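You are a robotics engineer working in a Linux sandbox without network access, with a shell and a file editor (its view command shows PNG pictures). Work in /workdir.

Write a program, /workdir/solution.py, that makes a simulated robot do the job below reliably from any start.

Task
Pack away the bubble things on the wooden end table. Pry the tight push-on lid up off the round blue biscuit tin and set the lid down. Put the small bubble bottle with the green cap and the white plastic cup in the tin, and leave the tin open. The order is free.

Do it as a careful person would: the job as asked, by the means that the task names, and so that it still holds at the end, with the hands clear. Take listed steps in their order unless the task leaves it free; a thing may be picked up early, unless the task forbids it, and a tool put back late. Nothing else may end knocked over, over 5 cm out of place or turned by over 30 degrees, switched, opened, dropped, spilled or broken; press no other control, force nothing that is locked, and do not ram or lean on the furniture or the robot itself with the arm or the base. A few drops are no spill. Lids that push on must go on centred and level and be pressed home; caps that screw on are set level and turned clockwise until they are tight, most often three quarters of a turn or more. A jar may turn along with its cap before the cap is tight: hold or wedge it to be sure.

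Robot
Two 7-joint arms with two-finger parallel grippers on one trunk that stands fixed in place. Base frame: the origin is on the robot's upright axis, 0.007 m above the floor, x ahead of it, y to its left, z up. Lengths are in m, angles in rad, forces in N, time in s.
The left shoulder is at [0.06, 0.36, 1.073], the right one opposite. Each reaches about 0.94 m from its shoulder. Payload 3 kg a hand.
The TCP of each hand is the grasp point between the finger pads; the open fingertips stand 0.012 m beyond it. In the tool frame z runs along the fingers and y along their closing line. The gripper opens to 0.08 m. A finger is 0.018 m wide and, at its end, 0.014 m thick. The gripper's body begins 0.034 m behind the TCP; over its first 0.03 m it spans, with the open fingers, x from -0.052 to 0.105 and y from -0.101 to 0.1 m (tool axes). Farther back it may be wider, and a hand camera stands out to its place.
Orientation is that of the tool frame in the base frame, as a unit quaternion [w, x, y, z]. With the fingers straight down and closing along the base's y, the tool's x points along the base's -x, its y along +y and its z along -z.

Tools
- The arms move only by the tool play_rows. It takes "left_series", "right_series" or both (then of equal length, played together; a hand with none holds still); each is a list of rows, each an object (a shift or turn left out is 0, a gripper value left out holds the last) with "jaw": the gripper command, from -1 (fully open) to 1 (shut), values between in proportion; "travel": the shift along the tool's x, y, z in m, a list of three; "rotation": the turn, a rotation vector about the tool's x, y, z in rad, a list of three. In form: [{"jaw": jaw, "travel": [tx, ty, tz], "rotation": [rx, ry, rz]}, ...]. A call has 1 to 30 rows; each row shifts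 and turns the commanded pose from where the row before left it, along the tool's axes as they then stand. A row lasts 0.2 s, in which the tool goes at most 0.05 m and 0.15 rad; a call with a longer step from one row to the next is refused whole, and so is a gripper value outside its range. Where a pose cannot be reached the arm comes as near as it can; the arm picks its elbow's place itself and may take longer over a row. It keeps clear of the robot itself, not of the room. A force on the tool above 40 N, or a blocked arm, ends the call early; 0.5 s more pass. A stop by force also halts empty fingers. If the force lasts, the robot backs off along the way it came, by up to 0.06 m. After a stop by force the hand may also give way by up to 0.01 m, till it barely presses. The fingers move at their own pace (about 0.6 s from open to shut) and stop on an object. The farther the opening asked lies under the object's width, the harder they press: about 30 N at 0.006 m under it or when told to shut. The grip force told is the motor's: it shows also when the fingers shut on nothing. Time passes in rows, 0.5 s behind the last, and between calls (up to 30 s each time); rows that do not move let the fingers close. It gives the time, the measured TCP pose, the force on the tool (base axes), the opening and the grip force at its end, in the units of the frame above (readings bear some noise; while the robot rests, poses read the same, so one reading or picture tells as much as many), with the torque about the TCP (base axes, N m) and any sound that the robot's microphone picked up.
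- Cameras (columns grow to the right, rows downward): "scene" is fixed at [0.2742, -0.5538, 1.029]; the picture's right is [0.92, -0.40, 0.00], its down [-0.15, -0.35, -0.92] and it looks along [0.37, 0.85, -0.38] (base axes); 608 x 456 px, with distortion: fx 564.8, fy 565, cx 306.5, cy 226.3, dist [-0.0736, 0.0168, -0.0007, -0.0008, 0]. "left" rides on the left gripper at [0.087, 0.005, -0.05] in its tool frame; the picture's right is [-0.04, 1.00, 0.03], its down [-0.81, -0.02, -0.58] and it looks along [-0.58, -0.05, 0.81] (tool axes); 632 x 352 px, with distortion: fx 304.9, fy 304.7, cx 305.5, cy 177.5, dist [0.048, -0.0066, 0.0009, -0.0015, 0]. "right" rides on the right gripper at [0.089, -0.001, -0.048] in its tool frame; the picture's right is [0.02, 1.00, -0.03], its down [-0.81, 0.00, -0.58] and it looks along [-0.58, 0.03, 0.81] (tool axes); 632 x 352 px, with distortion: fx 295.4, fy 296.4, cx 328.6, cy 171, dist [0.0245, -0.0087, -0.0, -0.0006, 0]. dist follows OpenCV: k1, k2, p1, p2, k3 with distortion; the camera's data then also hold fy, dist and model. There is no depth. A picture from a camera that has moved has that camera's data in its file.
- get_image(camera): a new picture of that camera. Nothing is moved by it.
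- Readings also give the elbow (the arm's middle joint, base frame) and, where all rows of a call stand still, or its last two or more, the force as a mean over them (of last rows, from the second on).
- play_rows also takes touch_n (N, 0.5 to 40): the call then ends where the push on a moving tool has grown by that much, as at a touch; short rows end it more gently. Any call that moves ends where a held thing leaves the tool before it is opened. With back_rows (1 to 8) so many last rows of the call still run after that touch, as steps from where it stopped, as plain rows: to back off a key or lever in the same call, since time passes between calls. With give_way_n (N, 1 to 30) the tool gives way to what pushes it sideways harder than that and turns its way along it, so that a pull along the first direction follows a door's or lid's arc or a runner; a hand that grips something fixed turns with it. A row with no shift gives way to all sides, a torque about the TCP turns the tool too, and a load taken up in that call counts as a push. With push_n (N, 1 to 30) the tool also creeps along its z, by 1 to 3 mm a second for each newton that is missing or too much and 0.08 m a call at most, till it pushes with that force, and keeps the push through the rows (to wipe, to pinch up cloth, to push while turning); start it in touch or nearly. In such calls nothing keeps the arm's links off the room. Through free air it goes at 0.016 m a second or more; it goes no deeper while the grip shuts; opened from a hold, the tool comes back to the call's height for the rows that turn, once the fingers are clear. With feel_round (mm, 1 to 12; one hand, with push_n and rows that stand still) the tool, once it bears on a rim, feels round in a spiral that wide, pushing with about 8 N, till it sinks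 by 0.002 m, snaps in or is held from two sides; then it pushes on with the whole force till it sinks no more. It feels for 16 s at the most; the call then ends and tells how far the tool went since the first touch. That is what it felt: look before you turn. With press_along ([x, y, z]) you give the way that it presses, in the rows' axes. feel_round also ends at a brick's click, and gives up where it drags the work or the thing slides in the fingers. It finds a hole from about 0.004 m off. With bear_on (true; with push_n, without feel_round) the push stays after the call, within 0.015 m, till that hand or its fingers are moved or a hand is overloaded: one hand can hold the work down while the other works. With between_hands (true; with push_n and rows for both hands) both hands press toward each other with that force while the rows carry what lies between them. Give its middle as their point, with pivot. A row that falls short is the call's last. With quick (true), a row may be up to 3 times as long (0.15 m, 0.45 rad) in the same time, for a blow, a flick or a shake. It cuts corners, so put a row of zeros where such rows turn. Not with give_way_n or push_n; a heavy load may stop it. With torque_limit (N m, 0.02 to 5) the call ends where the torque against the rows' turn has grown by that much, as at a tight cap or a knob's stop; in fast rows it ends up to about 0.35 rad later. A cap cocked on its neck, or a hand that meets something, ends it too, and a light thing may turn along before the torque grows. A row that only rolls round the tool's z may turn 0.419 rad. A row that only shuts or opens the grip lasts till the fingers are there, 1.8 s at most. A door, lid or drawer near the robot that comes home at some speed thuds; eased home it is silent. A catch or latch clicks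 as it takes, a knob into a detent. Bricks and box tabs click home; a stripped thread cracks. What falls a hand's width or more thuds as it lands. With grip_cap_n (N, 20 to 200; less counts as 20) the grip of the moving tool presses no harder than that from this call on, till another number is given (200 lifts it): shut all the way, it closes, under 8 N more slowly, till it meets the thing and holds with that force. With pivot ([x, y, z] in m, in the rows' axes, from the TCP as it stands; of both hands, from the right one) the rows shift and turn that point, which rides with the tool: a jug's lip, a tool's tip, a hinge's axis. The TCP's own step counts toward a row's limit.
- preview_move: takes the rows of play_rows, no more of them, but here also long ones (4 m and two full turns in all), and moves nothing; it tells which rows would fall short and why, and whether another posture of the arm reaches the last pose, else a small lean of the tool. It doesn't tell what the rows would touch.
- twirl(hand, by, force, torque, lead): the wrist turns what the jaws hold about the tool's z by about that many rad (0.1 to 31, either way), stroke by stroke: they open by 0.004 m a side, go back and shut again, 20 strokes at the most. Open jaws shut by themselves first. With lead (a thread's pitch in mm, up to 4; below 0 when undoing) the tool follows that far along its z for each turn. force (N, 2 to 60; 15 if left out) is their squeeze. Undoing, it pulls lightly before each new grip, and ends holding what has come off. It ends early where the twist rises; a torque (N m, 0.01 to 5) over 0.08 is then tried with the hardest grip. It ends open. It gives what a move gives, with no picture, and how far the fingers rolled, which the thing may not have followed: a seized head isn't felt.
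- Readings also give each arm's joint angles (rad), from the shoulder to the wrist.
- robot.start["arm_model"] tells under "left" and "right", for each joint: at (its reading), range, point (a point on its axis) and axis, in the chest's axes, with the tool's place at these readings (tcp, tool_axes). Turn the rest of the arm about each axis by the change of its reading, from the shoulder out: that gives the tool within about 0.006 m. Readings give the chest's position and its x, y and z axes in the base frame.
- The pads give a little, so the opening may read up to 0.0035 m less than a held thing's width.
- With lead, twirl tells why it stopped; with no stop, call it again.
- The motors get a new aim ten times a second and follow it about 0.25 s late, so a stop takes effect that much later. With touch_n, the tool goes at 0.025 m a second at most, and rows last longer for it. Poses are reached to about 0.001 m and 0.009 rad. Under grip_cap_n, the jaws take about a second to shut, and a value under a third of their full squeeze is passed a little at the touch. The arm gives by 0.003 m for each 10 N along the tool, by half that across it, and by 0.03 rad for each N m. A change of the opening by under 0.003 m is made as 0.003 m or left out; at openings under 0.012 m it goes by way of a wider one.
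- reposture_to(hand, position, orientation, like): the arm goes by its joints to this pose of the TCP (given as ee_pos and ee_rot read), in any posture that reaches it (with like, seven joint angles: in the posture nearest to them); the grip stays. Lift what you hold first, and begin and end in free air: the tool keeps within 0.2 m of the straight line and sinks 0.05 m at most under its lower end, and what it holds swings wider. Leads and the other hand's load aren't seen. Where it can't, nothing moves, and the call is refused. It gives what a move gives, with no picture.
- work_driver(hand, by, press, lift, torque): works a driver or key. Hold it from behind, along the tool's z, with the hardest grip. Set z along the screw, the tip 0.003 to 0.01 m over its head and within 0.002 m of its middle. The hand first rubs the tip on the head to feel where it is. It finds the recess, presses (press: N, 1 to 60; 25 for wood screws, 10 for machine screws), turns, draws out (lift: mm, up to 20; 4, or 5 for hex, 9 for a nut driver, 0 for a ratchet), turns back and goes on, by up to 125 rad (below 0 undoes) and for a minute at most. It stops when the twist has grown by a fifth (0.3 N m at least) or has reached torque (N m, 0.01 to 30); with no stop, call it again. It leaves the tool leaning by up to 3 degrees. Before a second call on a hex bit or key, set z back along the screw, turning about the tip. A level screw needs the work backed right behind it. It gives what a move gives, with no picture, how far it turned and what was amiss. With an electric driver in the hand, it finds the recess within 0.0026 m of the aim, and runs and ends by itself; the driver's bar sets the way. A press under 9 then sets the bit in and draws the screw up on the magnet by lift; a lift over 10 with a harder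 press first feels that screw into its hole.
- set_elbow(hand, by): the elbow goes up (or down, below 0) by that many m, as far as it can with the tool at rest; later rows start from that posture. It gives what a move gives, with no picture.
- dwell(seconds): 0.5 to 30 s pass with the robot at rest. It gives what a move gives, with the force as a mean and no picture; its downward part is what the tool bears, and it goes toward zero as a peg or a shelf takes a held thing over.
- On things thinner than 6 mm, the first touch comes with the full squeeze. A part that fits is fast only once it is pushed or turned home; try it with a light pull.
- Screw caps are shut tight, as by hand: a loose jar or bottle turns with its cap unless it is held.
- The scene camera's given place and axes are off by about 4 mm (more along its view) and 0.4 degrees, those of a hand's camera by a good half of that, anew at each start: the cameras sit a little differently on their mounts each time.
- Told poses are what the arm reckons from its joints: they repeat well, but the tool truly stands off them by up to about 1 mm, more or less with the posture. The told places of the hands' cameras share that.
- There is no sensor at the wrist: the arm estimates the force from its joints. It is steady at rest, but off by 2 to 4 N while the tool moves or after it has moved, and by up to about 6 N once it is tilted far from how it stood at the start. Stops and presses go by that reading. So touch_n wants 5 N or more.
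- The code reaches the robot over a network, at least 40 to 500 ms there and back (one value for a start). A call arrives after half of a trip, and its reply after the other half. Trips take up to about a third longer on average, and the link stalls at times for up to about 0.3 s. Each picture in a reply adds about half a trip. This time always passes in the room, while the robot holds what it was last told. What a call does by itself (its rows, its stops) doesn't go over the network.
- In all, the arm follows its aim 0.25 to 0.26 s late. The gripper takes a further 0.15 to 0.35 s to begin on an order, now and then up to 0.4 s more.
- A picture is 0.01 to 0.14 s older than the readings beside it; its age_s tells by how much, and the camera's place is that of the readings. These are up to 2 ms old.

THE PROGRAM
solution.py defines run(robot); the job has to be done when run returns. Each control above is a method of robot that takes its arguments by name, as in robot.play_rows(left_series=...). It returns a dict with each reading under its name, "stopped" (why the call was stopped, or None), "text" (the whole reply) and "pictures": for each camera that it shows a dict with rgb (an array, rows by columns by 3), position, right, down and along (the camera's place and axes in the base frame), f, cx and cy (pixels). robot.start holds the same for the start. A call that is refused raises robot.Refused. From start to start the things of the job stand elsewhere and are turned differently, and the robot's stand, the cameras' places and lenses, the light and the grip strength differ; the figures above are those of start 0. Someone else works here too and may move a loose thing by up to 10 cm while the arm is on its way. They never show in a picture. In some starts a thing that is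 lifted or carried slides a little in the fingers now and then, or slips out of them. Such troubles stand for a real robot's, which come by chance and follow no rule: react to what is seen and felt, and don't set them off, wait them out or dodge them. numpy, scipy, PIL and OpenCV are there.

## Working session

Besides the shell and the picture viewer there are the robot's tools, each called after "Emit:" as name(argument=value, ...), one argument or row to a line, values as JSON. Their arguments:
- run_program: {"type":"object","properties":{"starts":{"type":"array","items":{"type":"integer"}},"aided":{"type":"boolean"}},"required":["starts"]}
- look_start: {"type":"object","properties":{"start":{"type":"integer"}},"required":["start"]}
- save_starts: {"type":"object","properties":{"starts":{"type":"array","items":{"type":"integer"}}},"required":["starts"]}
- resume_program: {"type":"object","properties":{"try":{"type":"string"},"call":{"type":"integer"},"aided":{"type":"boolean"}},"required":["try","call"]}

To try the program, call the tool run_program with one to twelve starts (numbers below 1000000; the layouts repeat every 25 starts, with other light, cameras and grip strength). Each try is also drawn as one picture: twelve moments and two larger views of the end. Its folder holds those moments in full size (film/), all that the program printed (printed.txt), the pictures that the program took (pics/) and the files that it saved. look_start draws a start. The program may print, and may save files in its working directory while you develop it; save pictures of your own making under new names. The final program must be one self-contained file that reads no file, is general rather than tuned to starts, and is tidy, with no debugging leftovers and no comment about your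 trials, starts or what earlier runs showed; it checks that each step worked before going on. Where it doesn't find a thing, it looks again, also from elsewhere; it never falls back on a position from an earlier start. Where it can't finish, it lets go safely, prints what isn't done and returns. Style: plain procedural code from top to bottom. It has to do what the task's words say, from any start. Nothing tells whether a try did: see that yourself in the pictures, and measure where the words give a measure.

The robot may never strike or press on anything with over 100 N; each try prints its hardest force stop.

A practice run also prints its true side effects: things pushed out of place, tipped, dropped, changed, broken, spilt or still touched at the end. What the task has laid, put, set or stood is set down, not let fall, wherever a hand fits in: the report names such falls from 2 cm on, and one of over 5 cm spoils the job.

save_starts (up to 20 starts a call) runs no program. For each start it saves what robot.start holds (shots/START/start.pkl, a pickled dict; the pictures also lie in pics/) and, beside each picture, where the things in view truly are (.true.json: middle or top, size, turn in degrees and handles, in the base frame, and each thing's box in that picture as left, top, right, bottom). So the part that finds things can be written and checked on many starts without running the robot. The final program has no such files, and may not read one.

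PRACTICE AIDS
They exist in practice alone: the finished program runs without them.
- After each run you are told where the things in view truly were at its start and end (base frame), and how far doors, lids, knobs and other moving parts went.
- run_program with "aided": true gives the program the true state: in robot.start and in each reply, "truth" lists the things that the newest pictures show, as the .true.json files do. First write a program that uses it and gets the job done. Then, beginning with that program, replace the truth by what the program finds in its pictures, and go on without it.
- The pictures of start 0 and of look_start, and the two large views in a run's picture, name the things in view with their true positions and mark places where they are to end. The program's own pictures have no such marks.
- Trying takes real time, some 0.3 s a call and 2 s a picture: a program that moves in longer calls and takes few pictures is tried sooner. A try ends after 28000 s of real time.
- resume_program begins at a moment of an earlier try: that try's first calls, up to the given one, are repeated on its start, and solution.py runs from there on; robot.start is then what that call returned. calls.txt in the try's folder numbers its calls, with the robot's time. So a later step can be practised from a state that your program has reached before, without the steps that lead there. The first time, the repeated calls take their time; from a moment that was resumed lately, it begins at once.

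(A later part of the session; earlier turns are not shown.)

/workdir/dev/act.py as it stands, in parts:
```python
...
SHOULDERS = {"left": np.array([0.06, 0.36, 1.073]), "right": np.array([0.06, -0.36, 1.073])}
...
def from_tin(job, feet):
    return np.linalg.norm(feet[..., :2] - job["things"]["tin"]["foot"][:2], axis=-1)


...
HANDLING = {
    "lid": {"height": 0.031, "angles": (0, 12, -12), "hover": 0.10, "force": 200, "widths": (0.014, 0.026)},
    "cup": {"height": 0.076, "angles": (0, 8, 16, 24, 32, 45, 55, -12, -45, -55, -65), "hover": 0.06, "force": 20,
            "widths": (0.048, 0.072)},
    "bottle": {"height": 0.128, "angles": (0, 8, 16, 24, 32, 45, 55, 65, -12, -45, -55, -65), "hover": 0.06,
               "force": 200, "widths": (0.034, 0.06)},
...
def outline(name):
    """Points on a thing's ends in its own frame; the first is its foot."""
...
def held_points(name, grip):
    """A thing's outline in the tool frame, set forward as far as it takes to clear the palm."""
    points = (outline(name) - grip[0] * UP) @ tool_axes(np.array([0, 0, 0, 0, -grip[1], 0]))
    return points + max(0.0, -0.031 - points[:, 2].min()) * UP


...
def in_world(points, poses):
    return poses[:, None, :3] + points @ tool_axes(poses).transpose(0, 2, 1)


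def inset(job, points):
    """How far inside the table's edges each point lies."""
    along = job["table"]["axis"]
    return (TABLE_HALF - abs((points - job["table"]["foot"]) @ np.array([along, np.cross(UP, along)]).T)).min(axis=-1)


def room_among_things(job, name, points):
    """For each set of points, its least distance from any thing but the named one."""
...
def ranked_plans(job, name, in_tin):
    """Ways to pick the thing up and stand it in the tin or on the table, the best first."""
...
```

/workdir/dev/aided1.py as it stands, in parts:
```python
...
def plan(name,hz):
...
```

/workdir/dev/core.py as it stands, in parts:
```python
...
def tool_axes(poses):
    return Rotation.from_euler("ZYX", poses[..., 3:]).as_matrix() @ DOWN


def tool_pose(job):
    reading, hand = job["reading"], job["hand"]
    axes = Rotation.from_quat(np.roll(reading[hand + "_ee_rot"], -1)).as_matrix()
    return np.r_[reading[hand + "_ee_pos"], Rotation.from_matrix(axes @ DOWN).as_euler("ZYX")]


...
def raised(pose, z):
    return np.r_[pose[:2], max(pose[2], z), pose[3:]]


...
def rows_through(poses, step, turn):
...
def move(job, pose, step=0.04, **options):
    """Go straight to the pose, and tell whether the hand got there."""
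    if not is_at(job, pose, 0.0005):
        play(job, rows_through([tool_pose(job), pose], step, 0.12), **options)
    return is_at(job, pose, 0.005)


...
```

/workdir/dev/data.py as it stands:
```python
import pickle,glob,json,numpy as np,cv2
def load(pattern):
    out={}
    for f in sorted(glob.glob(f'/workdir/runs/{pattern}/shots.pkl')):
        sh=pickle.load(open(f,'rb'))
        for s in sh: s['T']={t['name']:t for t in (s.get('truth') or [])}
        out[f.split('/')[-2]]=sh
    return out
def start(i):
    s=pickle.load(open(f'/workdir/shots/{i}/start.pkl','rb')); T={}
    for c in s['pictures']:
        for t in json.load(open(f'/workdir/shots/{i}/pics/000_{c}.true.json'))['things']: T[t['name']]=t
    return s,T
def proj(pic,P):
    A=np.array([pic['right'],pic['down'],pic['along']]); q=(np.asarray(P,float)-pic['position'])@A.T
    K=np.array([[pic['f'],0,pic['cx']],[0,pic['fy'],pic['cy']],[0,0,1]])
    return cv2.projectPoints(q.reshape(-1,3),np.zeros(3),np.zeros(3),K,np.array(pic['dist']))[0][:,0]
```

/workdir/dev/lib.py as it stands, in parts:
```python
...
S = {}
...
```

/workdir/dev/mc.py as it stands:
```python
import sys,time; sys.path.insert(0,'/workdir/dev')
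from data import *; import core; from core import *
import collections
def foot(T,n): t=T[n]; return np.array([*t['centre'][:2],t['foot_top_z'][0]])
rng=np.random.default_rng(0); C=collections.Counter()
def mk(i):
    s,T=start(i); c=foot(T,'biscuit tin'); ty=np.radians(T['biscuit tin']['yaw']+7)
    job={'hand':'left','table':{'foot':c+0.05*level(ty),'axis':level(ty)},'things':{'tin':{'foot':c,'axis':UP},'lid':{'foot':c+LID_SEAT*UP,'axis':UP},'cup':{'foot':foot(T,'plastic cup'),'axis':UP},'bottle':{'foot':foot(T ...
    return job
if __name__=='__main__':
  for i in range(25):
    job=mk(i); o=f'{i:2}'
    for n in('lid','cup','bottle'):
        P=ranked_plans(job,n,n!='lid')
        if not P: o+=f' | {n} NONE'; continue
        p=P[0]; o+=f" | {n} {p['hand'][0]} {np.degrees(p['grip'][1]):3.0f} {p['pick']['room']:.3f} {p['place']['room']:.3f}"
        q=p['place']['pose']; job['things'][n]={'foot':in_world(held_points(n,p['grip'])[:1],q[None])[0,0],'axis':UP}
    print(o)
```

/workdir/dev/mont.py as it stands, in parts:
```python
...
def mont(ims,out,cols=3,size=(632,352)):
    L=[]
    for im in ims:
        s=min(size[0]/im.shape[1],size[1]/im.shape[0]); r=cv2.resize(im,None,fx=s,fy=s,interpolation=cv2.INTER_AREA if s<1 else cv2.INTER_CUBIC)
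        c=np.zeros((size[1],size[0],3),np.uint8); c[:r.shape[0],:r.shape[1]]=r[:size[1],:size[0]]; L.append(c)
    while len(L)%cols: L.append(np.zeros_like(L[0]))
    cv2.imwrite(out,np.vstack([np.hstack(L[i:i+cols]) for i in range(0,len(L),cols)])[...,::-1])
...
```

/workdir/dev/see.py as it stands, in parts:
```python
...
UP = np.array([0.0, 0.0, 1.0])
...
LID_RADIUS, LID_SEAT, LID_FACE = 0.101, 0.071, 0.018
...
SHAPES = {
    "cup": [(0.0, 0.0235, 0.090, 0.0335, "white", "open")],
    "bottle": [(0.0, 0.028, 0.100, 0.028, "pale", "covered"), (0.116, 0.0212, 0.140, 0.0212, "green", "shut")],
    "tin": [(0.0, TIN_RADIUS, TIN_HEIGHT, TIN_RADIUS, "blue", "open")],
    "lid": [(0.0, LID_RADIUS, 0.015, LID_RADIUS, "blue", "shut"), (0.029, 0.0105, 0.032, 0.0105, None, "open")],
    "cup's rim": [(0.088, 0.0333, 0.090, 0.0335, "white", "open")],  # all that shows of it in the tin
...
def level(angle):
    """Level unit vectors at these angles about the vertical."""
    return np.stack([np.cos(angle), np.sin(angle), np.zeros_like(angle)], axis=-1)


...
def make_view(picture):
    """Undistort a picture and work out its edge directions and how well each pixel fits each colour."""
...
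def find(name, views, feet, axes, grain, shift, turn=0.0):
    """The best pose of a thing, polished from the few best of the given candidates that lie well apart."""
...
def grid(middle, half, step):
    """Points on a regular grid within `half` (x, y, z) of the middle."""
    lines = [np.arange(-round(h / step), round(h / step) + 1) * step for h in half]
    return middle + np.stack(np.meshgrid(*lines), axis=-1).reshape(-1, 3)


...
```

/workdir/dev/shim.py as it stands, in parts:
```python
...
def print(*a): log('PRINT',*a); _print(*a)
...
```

```bash
cd /workdir && cat > dev/t12.py <<'E'
import sys; sys.path.insert(0,'/workdir/dev')
from data import *; import see; from see import *; from mont import mont
np.set_printoptions(precision=1,suppress=True,linewidth=220)
def foot(T,n): t=T[n]; return np.array([*t['centre'][:2],t['foot_top_z'][0]])
SHAPES['knob']=[SHAPES['lid'][1]]
ims=[]
for k,sh in {**load('010*'),**load('011*')}.items():
    T={}
    for s in sh: T.update(s['T']); s['A']=dict(T)
    o=f'{k[4:]:9}'
    s=sh[6]; V=[make_view(s['pic'])]; c=foot(s['A'],'lid')
    for n,dz,sf in(('lid',0,0),('lid',.002,0),('lid',-.003,0),('knob',0,0),('knob',.006,0)):
        f=find(n,V,grid(c+[.002,.002,dz],(.015,.015,0),.002),UP,.003,(.002,.002,sf)); o+=f" {n} {np.round(1000*(f['foot']-c),1)[:2]} {f['score']:.2f}"
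    print(o)
    if k[9:] in('222','219','124','105'):
        im=s['pic']['rgb'].copy(); a=np.linspace(0,6.28,40)
        for r,h in((LID_RADIUS,0),(LID_RADIUS,.015),(.0105,.032)):
            for u in proj(s['pic'],c+r*level(a)+h*UP):
                if abs(u).max()<2000: im[int(np.clip(round(u[1]),0,351)),int(np.clip(round(u[0]),0,631))]=(255,0,0)
        ims.append(im)
mont(ims,'dev/z.png',2,(948,528))
E
python3 dev/t12.py; python3 -c "
import pickle
s=pickle.load(open('shots/0/start.pkl','rb'))
for j in s['arm_model']['left']['joints'] if 'joints' in s['arm_model']['left'] else s['arm_model']['left'].items(): print(j)"
```

```text
start10   lid [0.5 1.4] 0.76 lid [-0.4  1.7] 0.75 lid [1.8 0.8] 0.76 knob [-14.1 -16.2] nan knob [-14.1 -16.2] nan
start100  lid [ 1.2 -2.1] 0.79 lid [ 0.7 -2.3] 0.77 lid [ 2.7 -2.3] 0.79 knob [-14.1 -16.2] nan knob [-14.1 -16.2] nan
start101  lid [0.2 0.6] 0.70 lid [-0.7  1. ] 0.67 lid [1.7 0. ] 0.71 knob [-14.1 -16.2] nan knob [-14.1 -16.2] nan
start102  lid [ 0.1 -1.7] 0.73 lid [-1.1 -0.3] 0.60 lid [ 1.  -2.4] 0.79 knob [-14.1 -16.2] nan knob [-14.1 -16.2] nan
start103  lid [ 1.1 -2.9] 0.66 lid [-0.7 -1.8] 0.64 lid [ 2.5 -2.9] 0.66 knob [-14.1 -16.2] nan knob [-14.1 -16.2] nan
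start104  lid [-0.4  0.3] 0.74 lid [-1.2  1.4] 0.68 lid [ 0.8 -0.3] 0.75 knob [-14.1 -16.2] nan knob [-14.1 -16.2] nan
start105  lid [-1.5 -0.9] 0.63 lid [-3.3  0.2] 0.58 lid [ 0.2 -1.2] 0.65 knob [-14.1 -16.2] nan knob [-14.1 -16.2] nan
start106  lid [-1.9  1.3] 0.71 lid [-2.5  1.5] 0.70 lid [-0.2  0.9] 0.71 knob [-14.1 -16.2] nan knob [-14.1 -16.2] nan
start108  lid [-0.2 -1.3] 0.78 lid [-0.9 -1.1] 0.78 lid [ 0.9 -2. ] 0.77 knob [-14.1 -16.2] nan knob [-14.1 -16.2] nan
start109  lid [-1.2 -0.3] 0.66 lid [-2.8 -0.2] 0.58 lid [ 0.1 -0.3] 0.68 knob [-14.1 -16.2] nan knob [-14.1 -16.2] nan
start118  lid [ 6.  -0.8] 0.72 lid [3.8 0.7] 0.71 lid [ 6.5 -0.7] 0.73 knob [-14.1 -16.2] nan knob [-14.1 -16.2] nan
start124  lid [-3.7 -7.5] 0.74 lid [-3.  -4.3] 0.73 lid [ -5.3 -11.6] 0.75 knob [-14.1 -16.2] nan knob [-14.1 -16.2] nan
start205  lid [-0.8  0.5] 0.77 lid [-1.3  0.7] 0.75 lid [ 0.4 -0.3] 0.77 knob [-14.1 -16.2] nan knob [-14.1 -16.2] nan
start211  lid [1.5 0.7] 0.80 lid [0.6 1.6] 0.78 lid [2.  0.7] 0.80 knob [-14.1 -16.2] nan knob [-14.1 -16.2] nan
start212  lid [-0.4 -0.3] 0.67 lid [-3.  -3.4] 0.55 lid [ 1.  -1.1] 0.76 knob [-14.1 -16.2] nan knob [-14.1 -16.2] nan
start213  lid [2.6 0.4] 0.66 lid [1.5 1. ] 0.64 lid [ 4.2 -0.3] 0.66 knob [-14.1 -16.2] nan knob [-14.1 -16.2] nan
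start214  lid [ 1.2 -0.3] 0.71 lid [-0.3  0.9] 0.63 lid [ 2. -1.] 0.74 knob [-14.1 -16.2] nan knob [-14.1 -16.2] nan
start218  lid [-0.7 -2.6] 0.69 lid [-1.6 -2.2] 0.68 lid [ 0.8 -3.2] 0.70 knob [-14.1 -16.2] nan knob [-14.1 -16.2] nan
start219  lid [0.7 2.8] 0.56 lid [-0.9  3.5] 0.51 lid [1.9 2.2] 0.67 knob [-14.1 -16.2] nan knob [-14.1 -16.2] nan
start220  lid [1.7 2.5] 0.58 lid [0.5 2.9] 0.50 lid [3.7 2.1] 0.68 knob [-14.1 -16.2] nan knob [-14.1 -16.2] nan
start221  lid [ 1.8 -5.3] 0.77 lid [ 0.3 -4.7] 0.75 lid [ 2.6 -5.8] 0.78 knob [-14.1 -16.2] nan knob [-14.1 -16.2] nan
start222  lid [-0.1  1. ] 0.56 lid [-1.8  1.6] 0.51 lid [2.4 0.2] 0.60 knob [-14.1 -16.2] nan knob [-14.1 -16.2] nan
start223  lid [0.7 0.1] 0.74 lid [-0.4  0.2] 0.66 lid [1.8 0.1] 0.77 knob [-14.1 -16.2] nan knob [-14.1 -16.2] nan
start224  lid [ 0.4 -1.5] 0.78 lid [-0.1 -0.7] 0.75 lid [ 1.8 -2.3] 0.79 knob [-14.1 -16.2] nan knob [-14.1 -16.2] nan
('at', [0.01588, 0.26564, -0.07575, 2.48657, 0.05271, 0.38973, -0.10542])
('range', [[-2.86234, 2.86234], [-1.72788, 1.72788], [-2.86234, 2.86234], [0.10472, 3.03687], [-2.86234, 2.86234], [-0.57596, 3.12414], [-3.64774, 2.07694]])
('point', [[0.06, 0.36, 0.0], [0.06, 0.36, 0.0], [0.1429, 0.3587, 0.3049], [0.2224, 0.3637, 0.2833], [0.444, 0.3828, -0.0404], [0.444, 0.3828, -0.0404], [0.5316, 0.3921, -0.1473]])
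('axis', [[0.0, 0.0, -1.0], [0.0159, 0.9999, 0.0], [-0.2625, 0.0042, -0.9649], [-0.0572, 0.9982, 0.0199], [-0.3785, -0.0401, 0.9247], [-0.1059, 0.9944, -0.0002], [-0.0007, 0.0001, 1.0]])
('slides', [False, False, False, False, False, False, False])
('tcp', [0.5316, 0.3921, -0.2473])
('tool_axes', [[-1.0, -0.0006, -0.0007], [-0.0006, 1.0, -0.0001], [0.0007, -0.0001, -1.0]])
numpy/_core/fromnumeric.py:3860: RuntimeWarning: Mean of empty slice.
  return _methods._mean(a, axis=axis, dtype=dtype,
numpy/_core/_methods.py:144: RuntimeWarning: invalid value encountered in scalar divide
  ret = ret.dtype.type(ret / rcount)
```

View /workdir/dev/z.png

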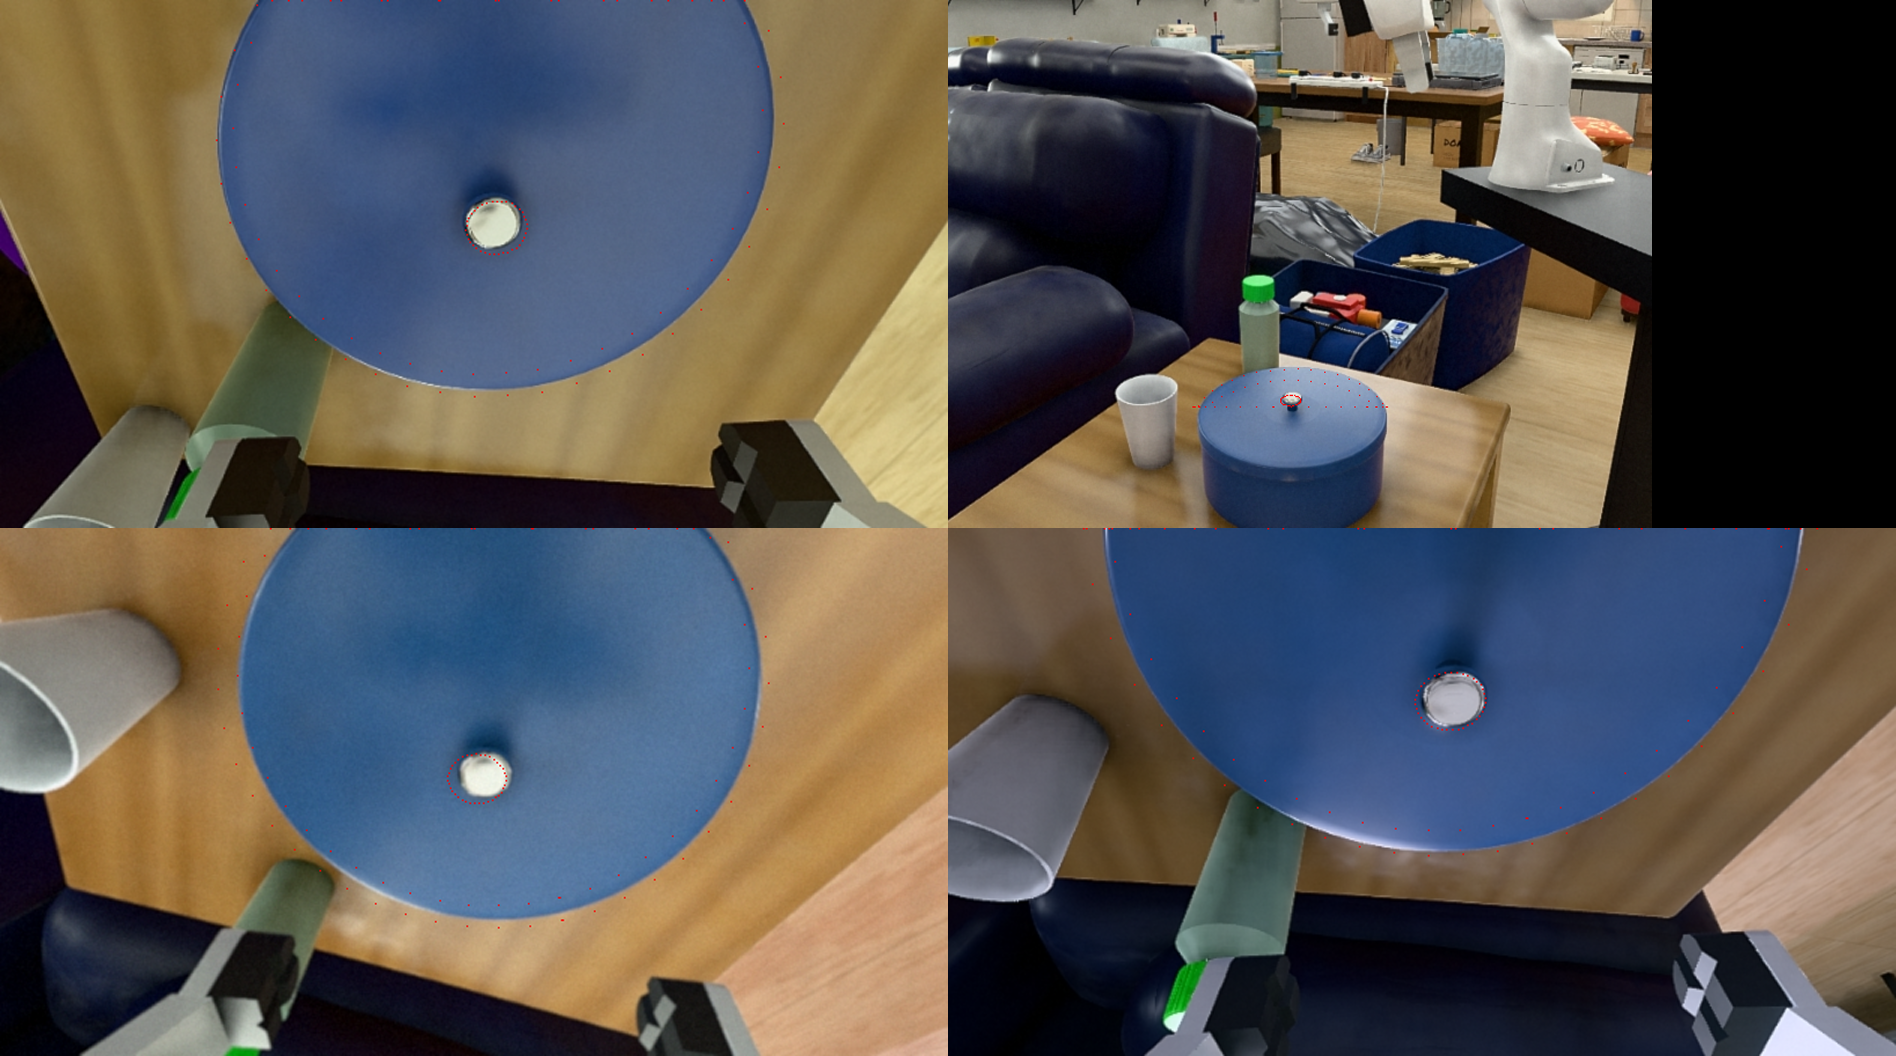

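```bash
cd /workdir && cat > dev/t12.py <<'E'
import sys; sys.path.insert(0,'/workdir/dev')
from data import *; import see; from see import *
np.set_printoptions(precision=2,suppress=True,linewidth=220)
def foot(T,n): t=T[n]; return np.array([*t['centre'][:2],t['foot_top_z'][0]])
D=[]
for k,sh in {**load('010*'),**load('011*')}.items():
    T={}
    for s in sh: T.update(s['T']); s['A']=dict(T)
    s=next(s for s in sh if s['cam']!='scene' and s['state'][s['cam']+'_ee_pos'][2]<0.78); D.append(([make_view(s['pic'])],foot(s['A'],'lid')))
for r0,r1,h in((.101,.101,.015),(.1,.1,.015),(.101,.0995,.015),(.1,.099,.015),(.101,.1,.013),(.1005,.0985,.017)):
    SHAPES['lid'][0]=(0.,r0,h,r1,'blue','shut'); E=[];S=[]
    for V,c in D:
        for dz in(-.008,.007):
            p=c+[.002,.002,dz]
            for it in range(2): f=find('lid',V,grid(p,(.03,.03,0),.005),UP,.006,(.003,.003,.004)); p=f['foot']
            E.append(1000*(p-c)); S.append(f['score'])
    E=np.array(E); print(r0,r1,h,'xy',np.percentile(np.hypot(E[:,0],E[:,1]),[50,90,100]),'z',np.percentile(E[:,2],[0,50,100]),'score',np.percentile(S,[0,50]))
E
python3 dev/t12.py; grep -n "def \|stretch" dev/lib.py | head -30; cat dev/prev.py | head -40; grep -h "isn't where" -B3 runs/0*/log.txt | grep -v "near 2" | cut -c1-150 | grep -v lid\ | head -50
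```

```text
0.101 0.101 0.015 xy [3.31 5.76 6.74] z [-8.7  -3.32  0.23] score [0.61 0.75]
0.1 0.1 0.015 xy [2.57 5.6  6.24] z [-7.21 -1.69  1.9 ] score [0.61 0.74]
0.101 0.0995 0.015 xy [1.81 4.43 6.48] z [-6.49 -0.01  3.26] score [0.56 0.7 ]
0.1 0.099 0.015 xy [2.06 3.84 6.75] z [-5.58  0.8   4.27] score [0.56 0.71]
0.101 0.1 0.013 xy [2.26 4.03 6.62] z [-6.54  0.57  4.9 ] score [0.57 0.71]
0.1005 0.0985 0.017 xy [2.15 4.54 7.66] z [-6.69 -0.44  4.3 ] score [0.54 0.68]
5:def down(yaw): return Rot.from_euler('z', yaw).as_matrix() @ DOWN
6:def pose(hand):
9:def rows_to(p0, R0, p1, R1, step=0.04, turn=0.12, n=None):
17:def show(tag=''):
25:def play(robot, hand, rows, **kw):
30:def move(robot, hand, p, R=None, jaw=None, step=0.04, **kw):
35:def jaw_for(w): return float(np.clip(1-2*w/0.08,-1,1))
36:def truth(name, rep=None):
40:def shot(robot, cam, tag):
SHOULDER={'left':np.array([0.06,0.36,1.073]),'right':np.array([0.06,-0.36,1.073])}
def axes(yaw,tilt): return Rot.from_euler('ZY',[yaw,-tilt]).as_matrix()@DOWN
def heading(hand,p): d=np.asarray(p)[:2]-SHOULDER[hand][:2]; return np.arctan2(d[1],d[0])
def ang(hand):
    p,R=pose(hand); yaw=np.arctan2(-R[0,1],R[1,1]); return np.r_[p,yaw,np.arctan2(R[:2,2]@[np.cos(yaw),np.sin(yaw)],-R[2,2])]
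def rows(path):
    out=[]
    for a,b in zip(path[:-1],path[1:]):
        A,B=axes(*a[3:]),axes(*b[3:])
        out.append({'travel':(A.T@(b[:3]-a[:3])).tolist(),'rotation':Rot.from_matrix(A.T@B).as_rotvec().tolist()})
    return out
def run(robot):
    import time
    S['last']=robot.start; rng=np.random.default_rng(int(abs(robot.start['left_ee_pos'][1])*1e4)); log=[]
    move(robot,'right',[0.40,-0.42,1.0],axes(0.5,0)); move(robot,'left',[0.40,0.42,1.0],axes(-0.5,0))
    shown=0
    for i in range(150):
        hand=['left','right'][i%2]; sg=1 if hand=='left' else -1
        d=rng.uniform(0.35,0.85); a=-sg*rng.uniform(-0.2,0.8); p=np.r_[SHOULDER[hand][:2]+d*np.array([np.cos(a),np.sin(a)]),0.53+rng.choice([0.03,0.08,0.13])]
        g=np.r_[p,a+rng.uniform(-2.3,2.3),np.radians(rng.uniform(-55,60))]
        up=g.copy(); up[2]=0.78
        path=np.vstack([np.linspace(ang(hand),up,9),g])
        r=robot.preview_move(**{hand+'_series':rows(path)})
        log.append((hand,g,{k:v for k,v in r.items() if k!='pictures'}))
    pickle.dump(log,open('prev.pkl','wb'))
    print(log[0]); print(log[1])
  46.3 search 3 bottle [0.579 0.06  0.524] ax [0. 0. 1.] score 0.72 total 2.12 ERR [ 0.  -0.6  0.9] tilt 0 0.3s
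  46.3 PLAN ['cup', 'bottle'] ('cup', True, 'left', np.float64(8.0), array([ 0.648, -0.054,  0.596, -1.745, -0.14 ,  0.   ]), np.float64(0.02), array(
  54.2 near 1 cup [ 0.703 -0.043  0.524] ax [0. 0. 1.] score 0.64 total 0.64 ERR [-6.  -1.3  0.9] tilt 0
  54.2 PRINT The cup isn't where it was seen; looking again.
--
  45.9 search 4 bottle [0.697 0.015 0.53 ] ax [0. 0. 1.] score 0.75 total 2.84 ERR [-0.7 -1.6  1.1] tilt 0 0.4s
  49.9 PLAN ['cup', 'bottle'] ('cup', True, 'right', np.float64(-12.0), array([ 0.701, -0.121,  0.606, -0.698,  0.209, -0.   ]), np.float64(0.02), arr
  55.1 near 1 cup [ 0.729 -0.086  0.53 ] ax [0. 0. 1.] score 0.84 total 0.84 ERR [-5.2 -8.   0.1] tilt 0
  55.1 PRINT The cup isn't where it was seen; looking again.
--
  46.0 search 3 bottle [ 0.667 -0.08   0.541] ax [0. 0. 1.] score 0.83 total 2.24 ERR [ 0.9 -1.8  0.8] tilt 0 0.3s
  50.1 PLAN ['cup', 'bottle'] ('cup', True, 'right', np.float64(0.0), array([ 0.681, -0.232,  0.617,  0.   ,  0.   ,  0.   ]), np.float64(0.011), arra
  54.0 near 1 cup [ 0.698 -0.173  0.541] ax [0. 0. 1.] score 0.97 total 0.97 ERR [-0.2 -4.4  0.8] tilt 0
  54.0 PRINT The cup isn't where it was seen; looking again.
--
  54.4 search 3 bottle [0.728 0.146 0.533] ax [0. 0. 1.] score 0.85 total 2.31 ERR [ 0.2 -2.7  0.9] tilt 0 0.3s
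  54.4 PLAN ['cup', 'bottle'] ('cup', True, 'left', np.float64(8.0), array([ 0.705,  0.002,  0.609,  0.349, -0.14 , -0.   ]), np.float64(0.02), array(
  62.4 near 1 cup [0.742 0.065 0.533] ax [0. 0. 1.] score 0.87 total 0.87 ERR [-1.6 -2.  -0.1] tilt 0
  62.4 PRINT The cup isn't where it was seen; looking again.
--
  41.9 search 3 bottle [ 0.736 -0.106  0.531] ax [0. 0. 1.] score 0.73 total 1.79 ERR [-0.3 -0.8  1.6] tilt 0 0.3s
  45.6 PLAN ['cup', 'bottle'] ('cup', True, 'right', np.float64(0.0), array([ 0.655, -0.169,  0.607,  0.   ,  0.   ,  0.   ]), np.float64(0.02), array
  49.3 near 1 cup [ 0.683 -0.215  0.531] ax [0. 0. 1.] score 0.86 total 0.86 ERR [-4.3  3.3  1.6] tilt 0
  49.3 PRINT The cup isn't where it was seen; looking again.
--
--
  55.8 search 3 bottle [ 0.593 -0.205  0.531] ax [0. 0. 1.] score 0.80 total 2.25 ERR [0.7 0.6 0.9] tilt 0 0.3s
  60.6 PLAN ['cup', 'bottle'] ('cup', True, 'right', np.float64(16.0), array([ 0.763, -0.038,  0.607,  0.524, -0.279,  0.   ]), np.float64(0.009), arr
  66.0 near 1 cup [0.805 0.016 0.531] ax [0. 0. 1.] score 0.92 total 0.92 ERR [0.4 2.2 0.9] tilt 0
  66.0 PRINT The cup isn't where it was seen; looking again.
```

```bash
cd /workdir && cat > dev/mc2.py <<'E'
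import sys; sys.path.insert(0,'/workdir/dev')
from mc import *
import warnings; warnings.simplefilter('ignore')
np.set_printoptions(precision=3,suppress=True,linewidth=220)
def apply(job,p):
    n=p['name']; q=p['place']['pose']; job['things'][n]={'foot':in_world(held_points(n,p['grip'])[:1],q[None])[0,0],'axis':UP}
def moved_jobs(n_each,names=('cup','bottle')):
  for i in range(25):
    base=mk(i); apply(base,ranked_plans(base,'lid',False)[0])
    for n in names:
      for k in range(n_each):
        for _ in range(100):
            d=rng.uniform(.04,.1)*level(np.array(rng.uniform(0,6.283))); f=base['things'][n]['foot']
            path=f+np.linspace(.3,1,5)[:,None]*d
            if inset(base,path[-1])>.04 and room_among_things(base,n,path[:,None]+outline(n)).min()>.003: break
        job={**base,'things':dict(base['things'])}; job['things'][n]={'foot':f+d,'axis':UP}
        yield i,n,job
if __name__=='__main__':
  for i,n,job in moved_jobs(6):
    todo=['cup','bottle']
    while todo:
        P=sum([ranked_plans(job,m,True)[:6] for m in todo],[])
        if not P: break
        p=sorted(P,key=lambda plan: min(plan["pick"]["room"], plan["place"]["room"]) < 0.008)[0]; apply(job,p); todo.remove(p['name'])
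    C[n,len(todo)]+=1
    for m in todo:
        f=job['things'][m]['foot']; g=f+HANDLING[m]['height']*UP; a=job['table']['axis']; l=(f-job['table']['foot'])
        print(i,n,m,f,'reach %.3f'%min(np.linalg.norm(g-s) for s in SHOULDERS.values()),'local',np.array([l@a,l@np.cross(UP,a)]),'tin %.3f'%from_tin(job,f))
  print(C)
E
time python3 dev/mc2.py
```

```text
11 bottle bottle [0.822 0.024 0.532] reach 0.930 local [0.151 0.014] tin 0.202
11 bottle bottle [0.867 0.064 0.532] reach 0.953 local [0.16  0.073] tin 0.223
11 bottle bottle [0.873 0.039 0.532] reach 0.967 local [0.181 0.059] tin 0.238
16 bottle cup [ 0.706 -0.125  0.525] reach 0.834 local [ 0.162 -0.234] tin 0.316
16 bottle cup [ 0.706 -0.125  0.525] reach 0.834 local [ 0.162 -0.234] tin 0.316
16 bottle cup [ 0.706 -0.125  0.525] reach 0.834 local [ 0.162 -0.234] tin 0.316
24 cup cup [ 0.791 -0.003  0.53 ] reach 0.938 local [0.111 0.08 ] tin 0.180
24 cup cup [ 0.805 -0.014  0.53 ] reach 0.945 local [0.129 0.081] tin 0.196
Counter({('cup', 0): 148, ('bottle', 0): 144, ('bottle', 1): 6, ('cup', 1): 2})
real	7m41.439s
user	6m21.255s
sys	1m12.273s
```

```bash
cd /workdir && cat > dev/x_reach.py <<'E'

def run(robot):
    job = {"robot": robot, "reading": robot.start, "hand": "left"}
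    for hand,yaw in(('left',-0.45),('right',0.3)):
      job['hand']=hand
      for slant in(0.5,0.7):
        def st(p):
            f=tool_axes(p)[:,2]; w=p[:3]-.207*f-SHOULDERS[hand]; a=w@f; return np.hypot(a,np.linalg.norm(w-a*f)-.088)
        for target in(.70,.706,.711,.715,.718):
            ds=np.arange(.6,1,.0005); P=[np.r_[SHOULDERS[hand][:2]+d*level(np.array(yaw))[:2],.72,yaw,-slant,0] for d in ds]
            p=P[int(np.argmin([abs(st(q)-target) for q in P]))]
            move(job,raised(p,.8))
            t=robot.preview_move(**{hand+'_series':rows_through([tool_pose(job),p],.3,.6)})['text']
            ok=move(job,p,0.005,touch_n=6)
            print(hand,slant,target,'short' in t,ok,np.round(1000*(tool_pose(job)-p),1),job['reading'][hand+'_contact_force'],job['reading'][hand+'_joint angles'][3],(job['reading']['stopped'] or '')[:80], t[:160] if 'short' in t else '')
      move(job,raised(p,.85)); move(job,np.r_[SHOULDERS[hand]+[.36,0,-.07],0,0,0])
E
cat dev/core.py dev/x_reach.py > solution.py
```

```text
(no output)
```

Emit:
run_program(
  starts=[224],
  aided=true,
)

```text
start 224: the program ran to its end; ended at 134 s after 64 calls; force stops 0; side effects: none; picture: runs/012_start224/film.png
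truly, at the start (base frame, m): biscuit tin middle [0.619, 0.048, 0.572], turned -50.0 degrees; bubble bottle middle [0.592, -0.206, 0.598], turned -146.0 degrees; plastic cup middle [0.763, -0.038, 0.575], turned -33.0 degrees; bubble bottle cap middle [0.592, -0.206, 0.658], turned -146.0 degrees; lid middle [0.619, 0.048, 0.618], turned -50.0 degrees
truly, at the end (base frame, m): biscuit tin middle [0.619, 0.048, 0.572], turned -50.0 degrees; bubble bottle middle [0.592, -0.206, 0.598], turned -146.0 degrees; plastic cup middle [0.763, -0.038, 0.575], turned -33.0 degrees; bubble bottle cap middle [0.592, -0.206, 0.658], turned -146.0 degrees
truly, parts that move: recliner sofa door side release lever turns from 0 (shut) to 35 (open) degrees: -0 at the start, -0 to -0 on the way, -0 at the end
left 0.5 0.7 False True [ 0.8 -0.  -1.4  1.9 -3.7  0.7] [-1.8, 0.1, 0.7] 0.925  
left 0.5 0.706 False True [-0.5  0.   0.4 -5.9  0.  -0.2] [-1.3, 0.1, 2.7] 0.86  
left 0.5 0.711 False True [ 0.9 -0.6  0.7 -6.  -1.8  0.3] [-1.6, 0.5, -0.3] 0.764  
left 0.5 0.715 False True [-0.8  0.4  0.9  4.3  0.8  1.2] [-1.0, 0.5, 1.2] 0.709  
left 0.5 0.718 False True [ 1.   0.1 -0.1  4.4  2.7  0.8] [-2.2, 0.5, 1.2] 0.52  
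left 0.7 0.7 False True [ 0.1 -0.   0.9 -1.   2.8  0.8] [-2.5, 1.0, -1.2] 0.934  
left 0.7 0.706 False True [-0.5  0.5 -0.4 -2.5  2.5 -0.7] [-2.0, 0.7, 0.9] 0.857  
left 0.7 0.711 False True [ 0.3 -0.7  1.2 -1.1 -2.  -0.3] [-1.2, -0.6, 1.1] 0.777  
left 0.7 0.715 False True [ 0.  -0.2  0.5 -1.8  7.9  4.3] [-0.6, -0.5, 1.4] 0.686  
left 0.7 0.718 False True [-0.5  0.6  0.5 -1.1 -2.  -0.3] [-1.2, 0.3, 1.0] 0.623  
right 0.5 0.7 False True [-0.5 -1.7 -1.3 -2.3 -1.1  2.6] [-2.6, 1.1, 1.5] 0.941  
right 0.5 0.706 False True [-1.2 -0.1  0.4 -2.3 -1.1  2.6] [-1.8, 0.0, 0.3] 0.866  
right 0.5 0.711 False True [ 0.1  0.2  0.  -2.3 -1.1  2.6] [-1.3, 0.7, 0.1] 0.773  
right 0.5 0.715 False True [-0.6 -0.1 -0.2  1.5  1.8 -4.2] [-2.0, -0.6, 2.4] 0.691  
right 0.5 0.718 False True [-0.8  0.1 -1.1 -0.6 -0.2 -4. ] [-2.2, -0.3, 0.3] 0.613  
right 0.7 0.7 False True [ 0.1  0.9  0.1 -6.5 -0.2  4. ] [-3.0, 0.6, 1.0] 0.923  
right 0.7 0.706 False True [ 0.   0.3  0.9  5.   0.7 -4.4] [-1.7, -0.7, 1.6] 0.853  
right 0.7 0.711 False True [ 0.2 -0.2  0.4  2.5  0.6 -3.5] [-2.5, -0.5, 1.0] 0.773  
right 0.7 0.715 False True [ 0.2 -0.4  0.   0.5  3.8  2.1] [-1.5, -1.5, 2.7] 0.684  
right 0.7 0.718 False True [ 0.4 -1.5  1.1  9.5 -1.9 -4.3] [-1.9, 1.9, 3.7] 0.614
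```

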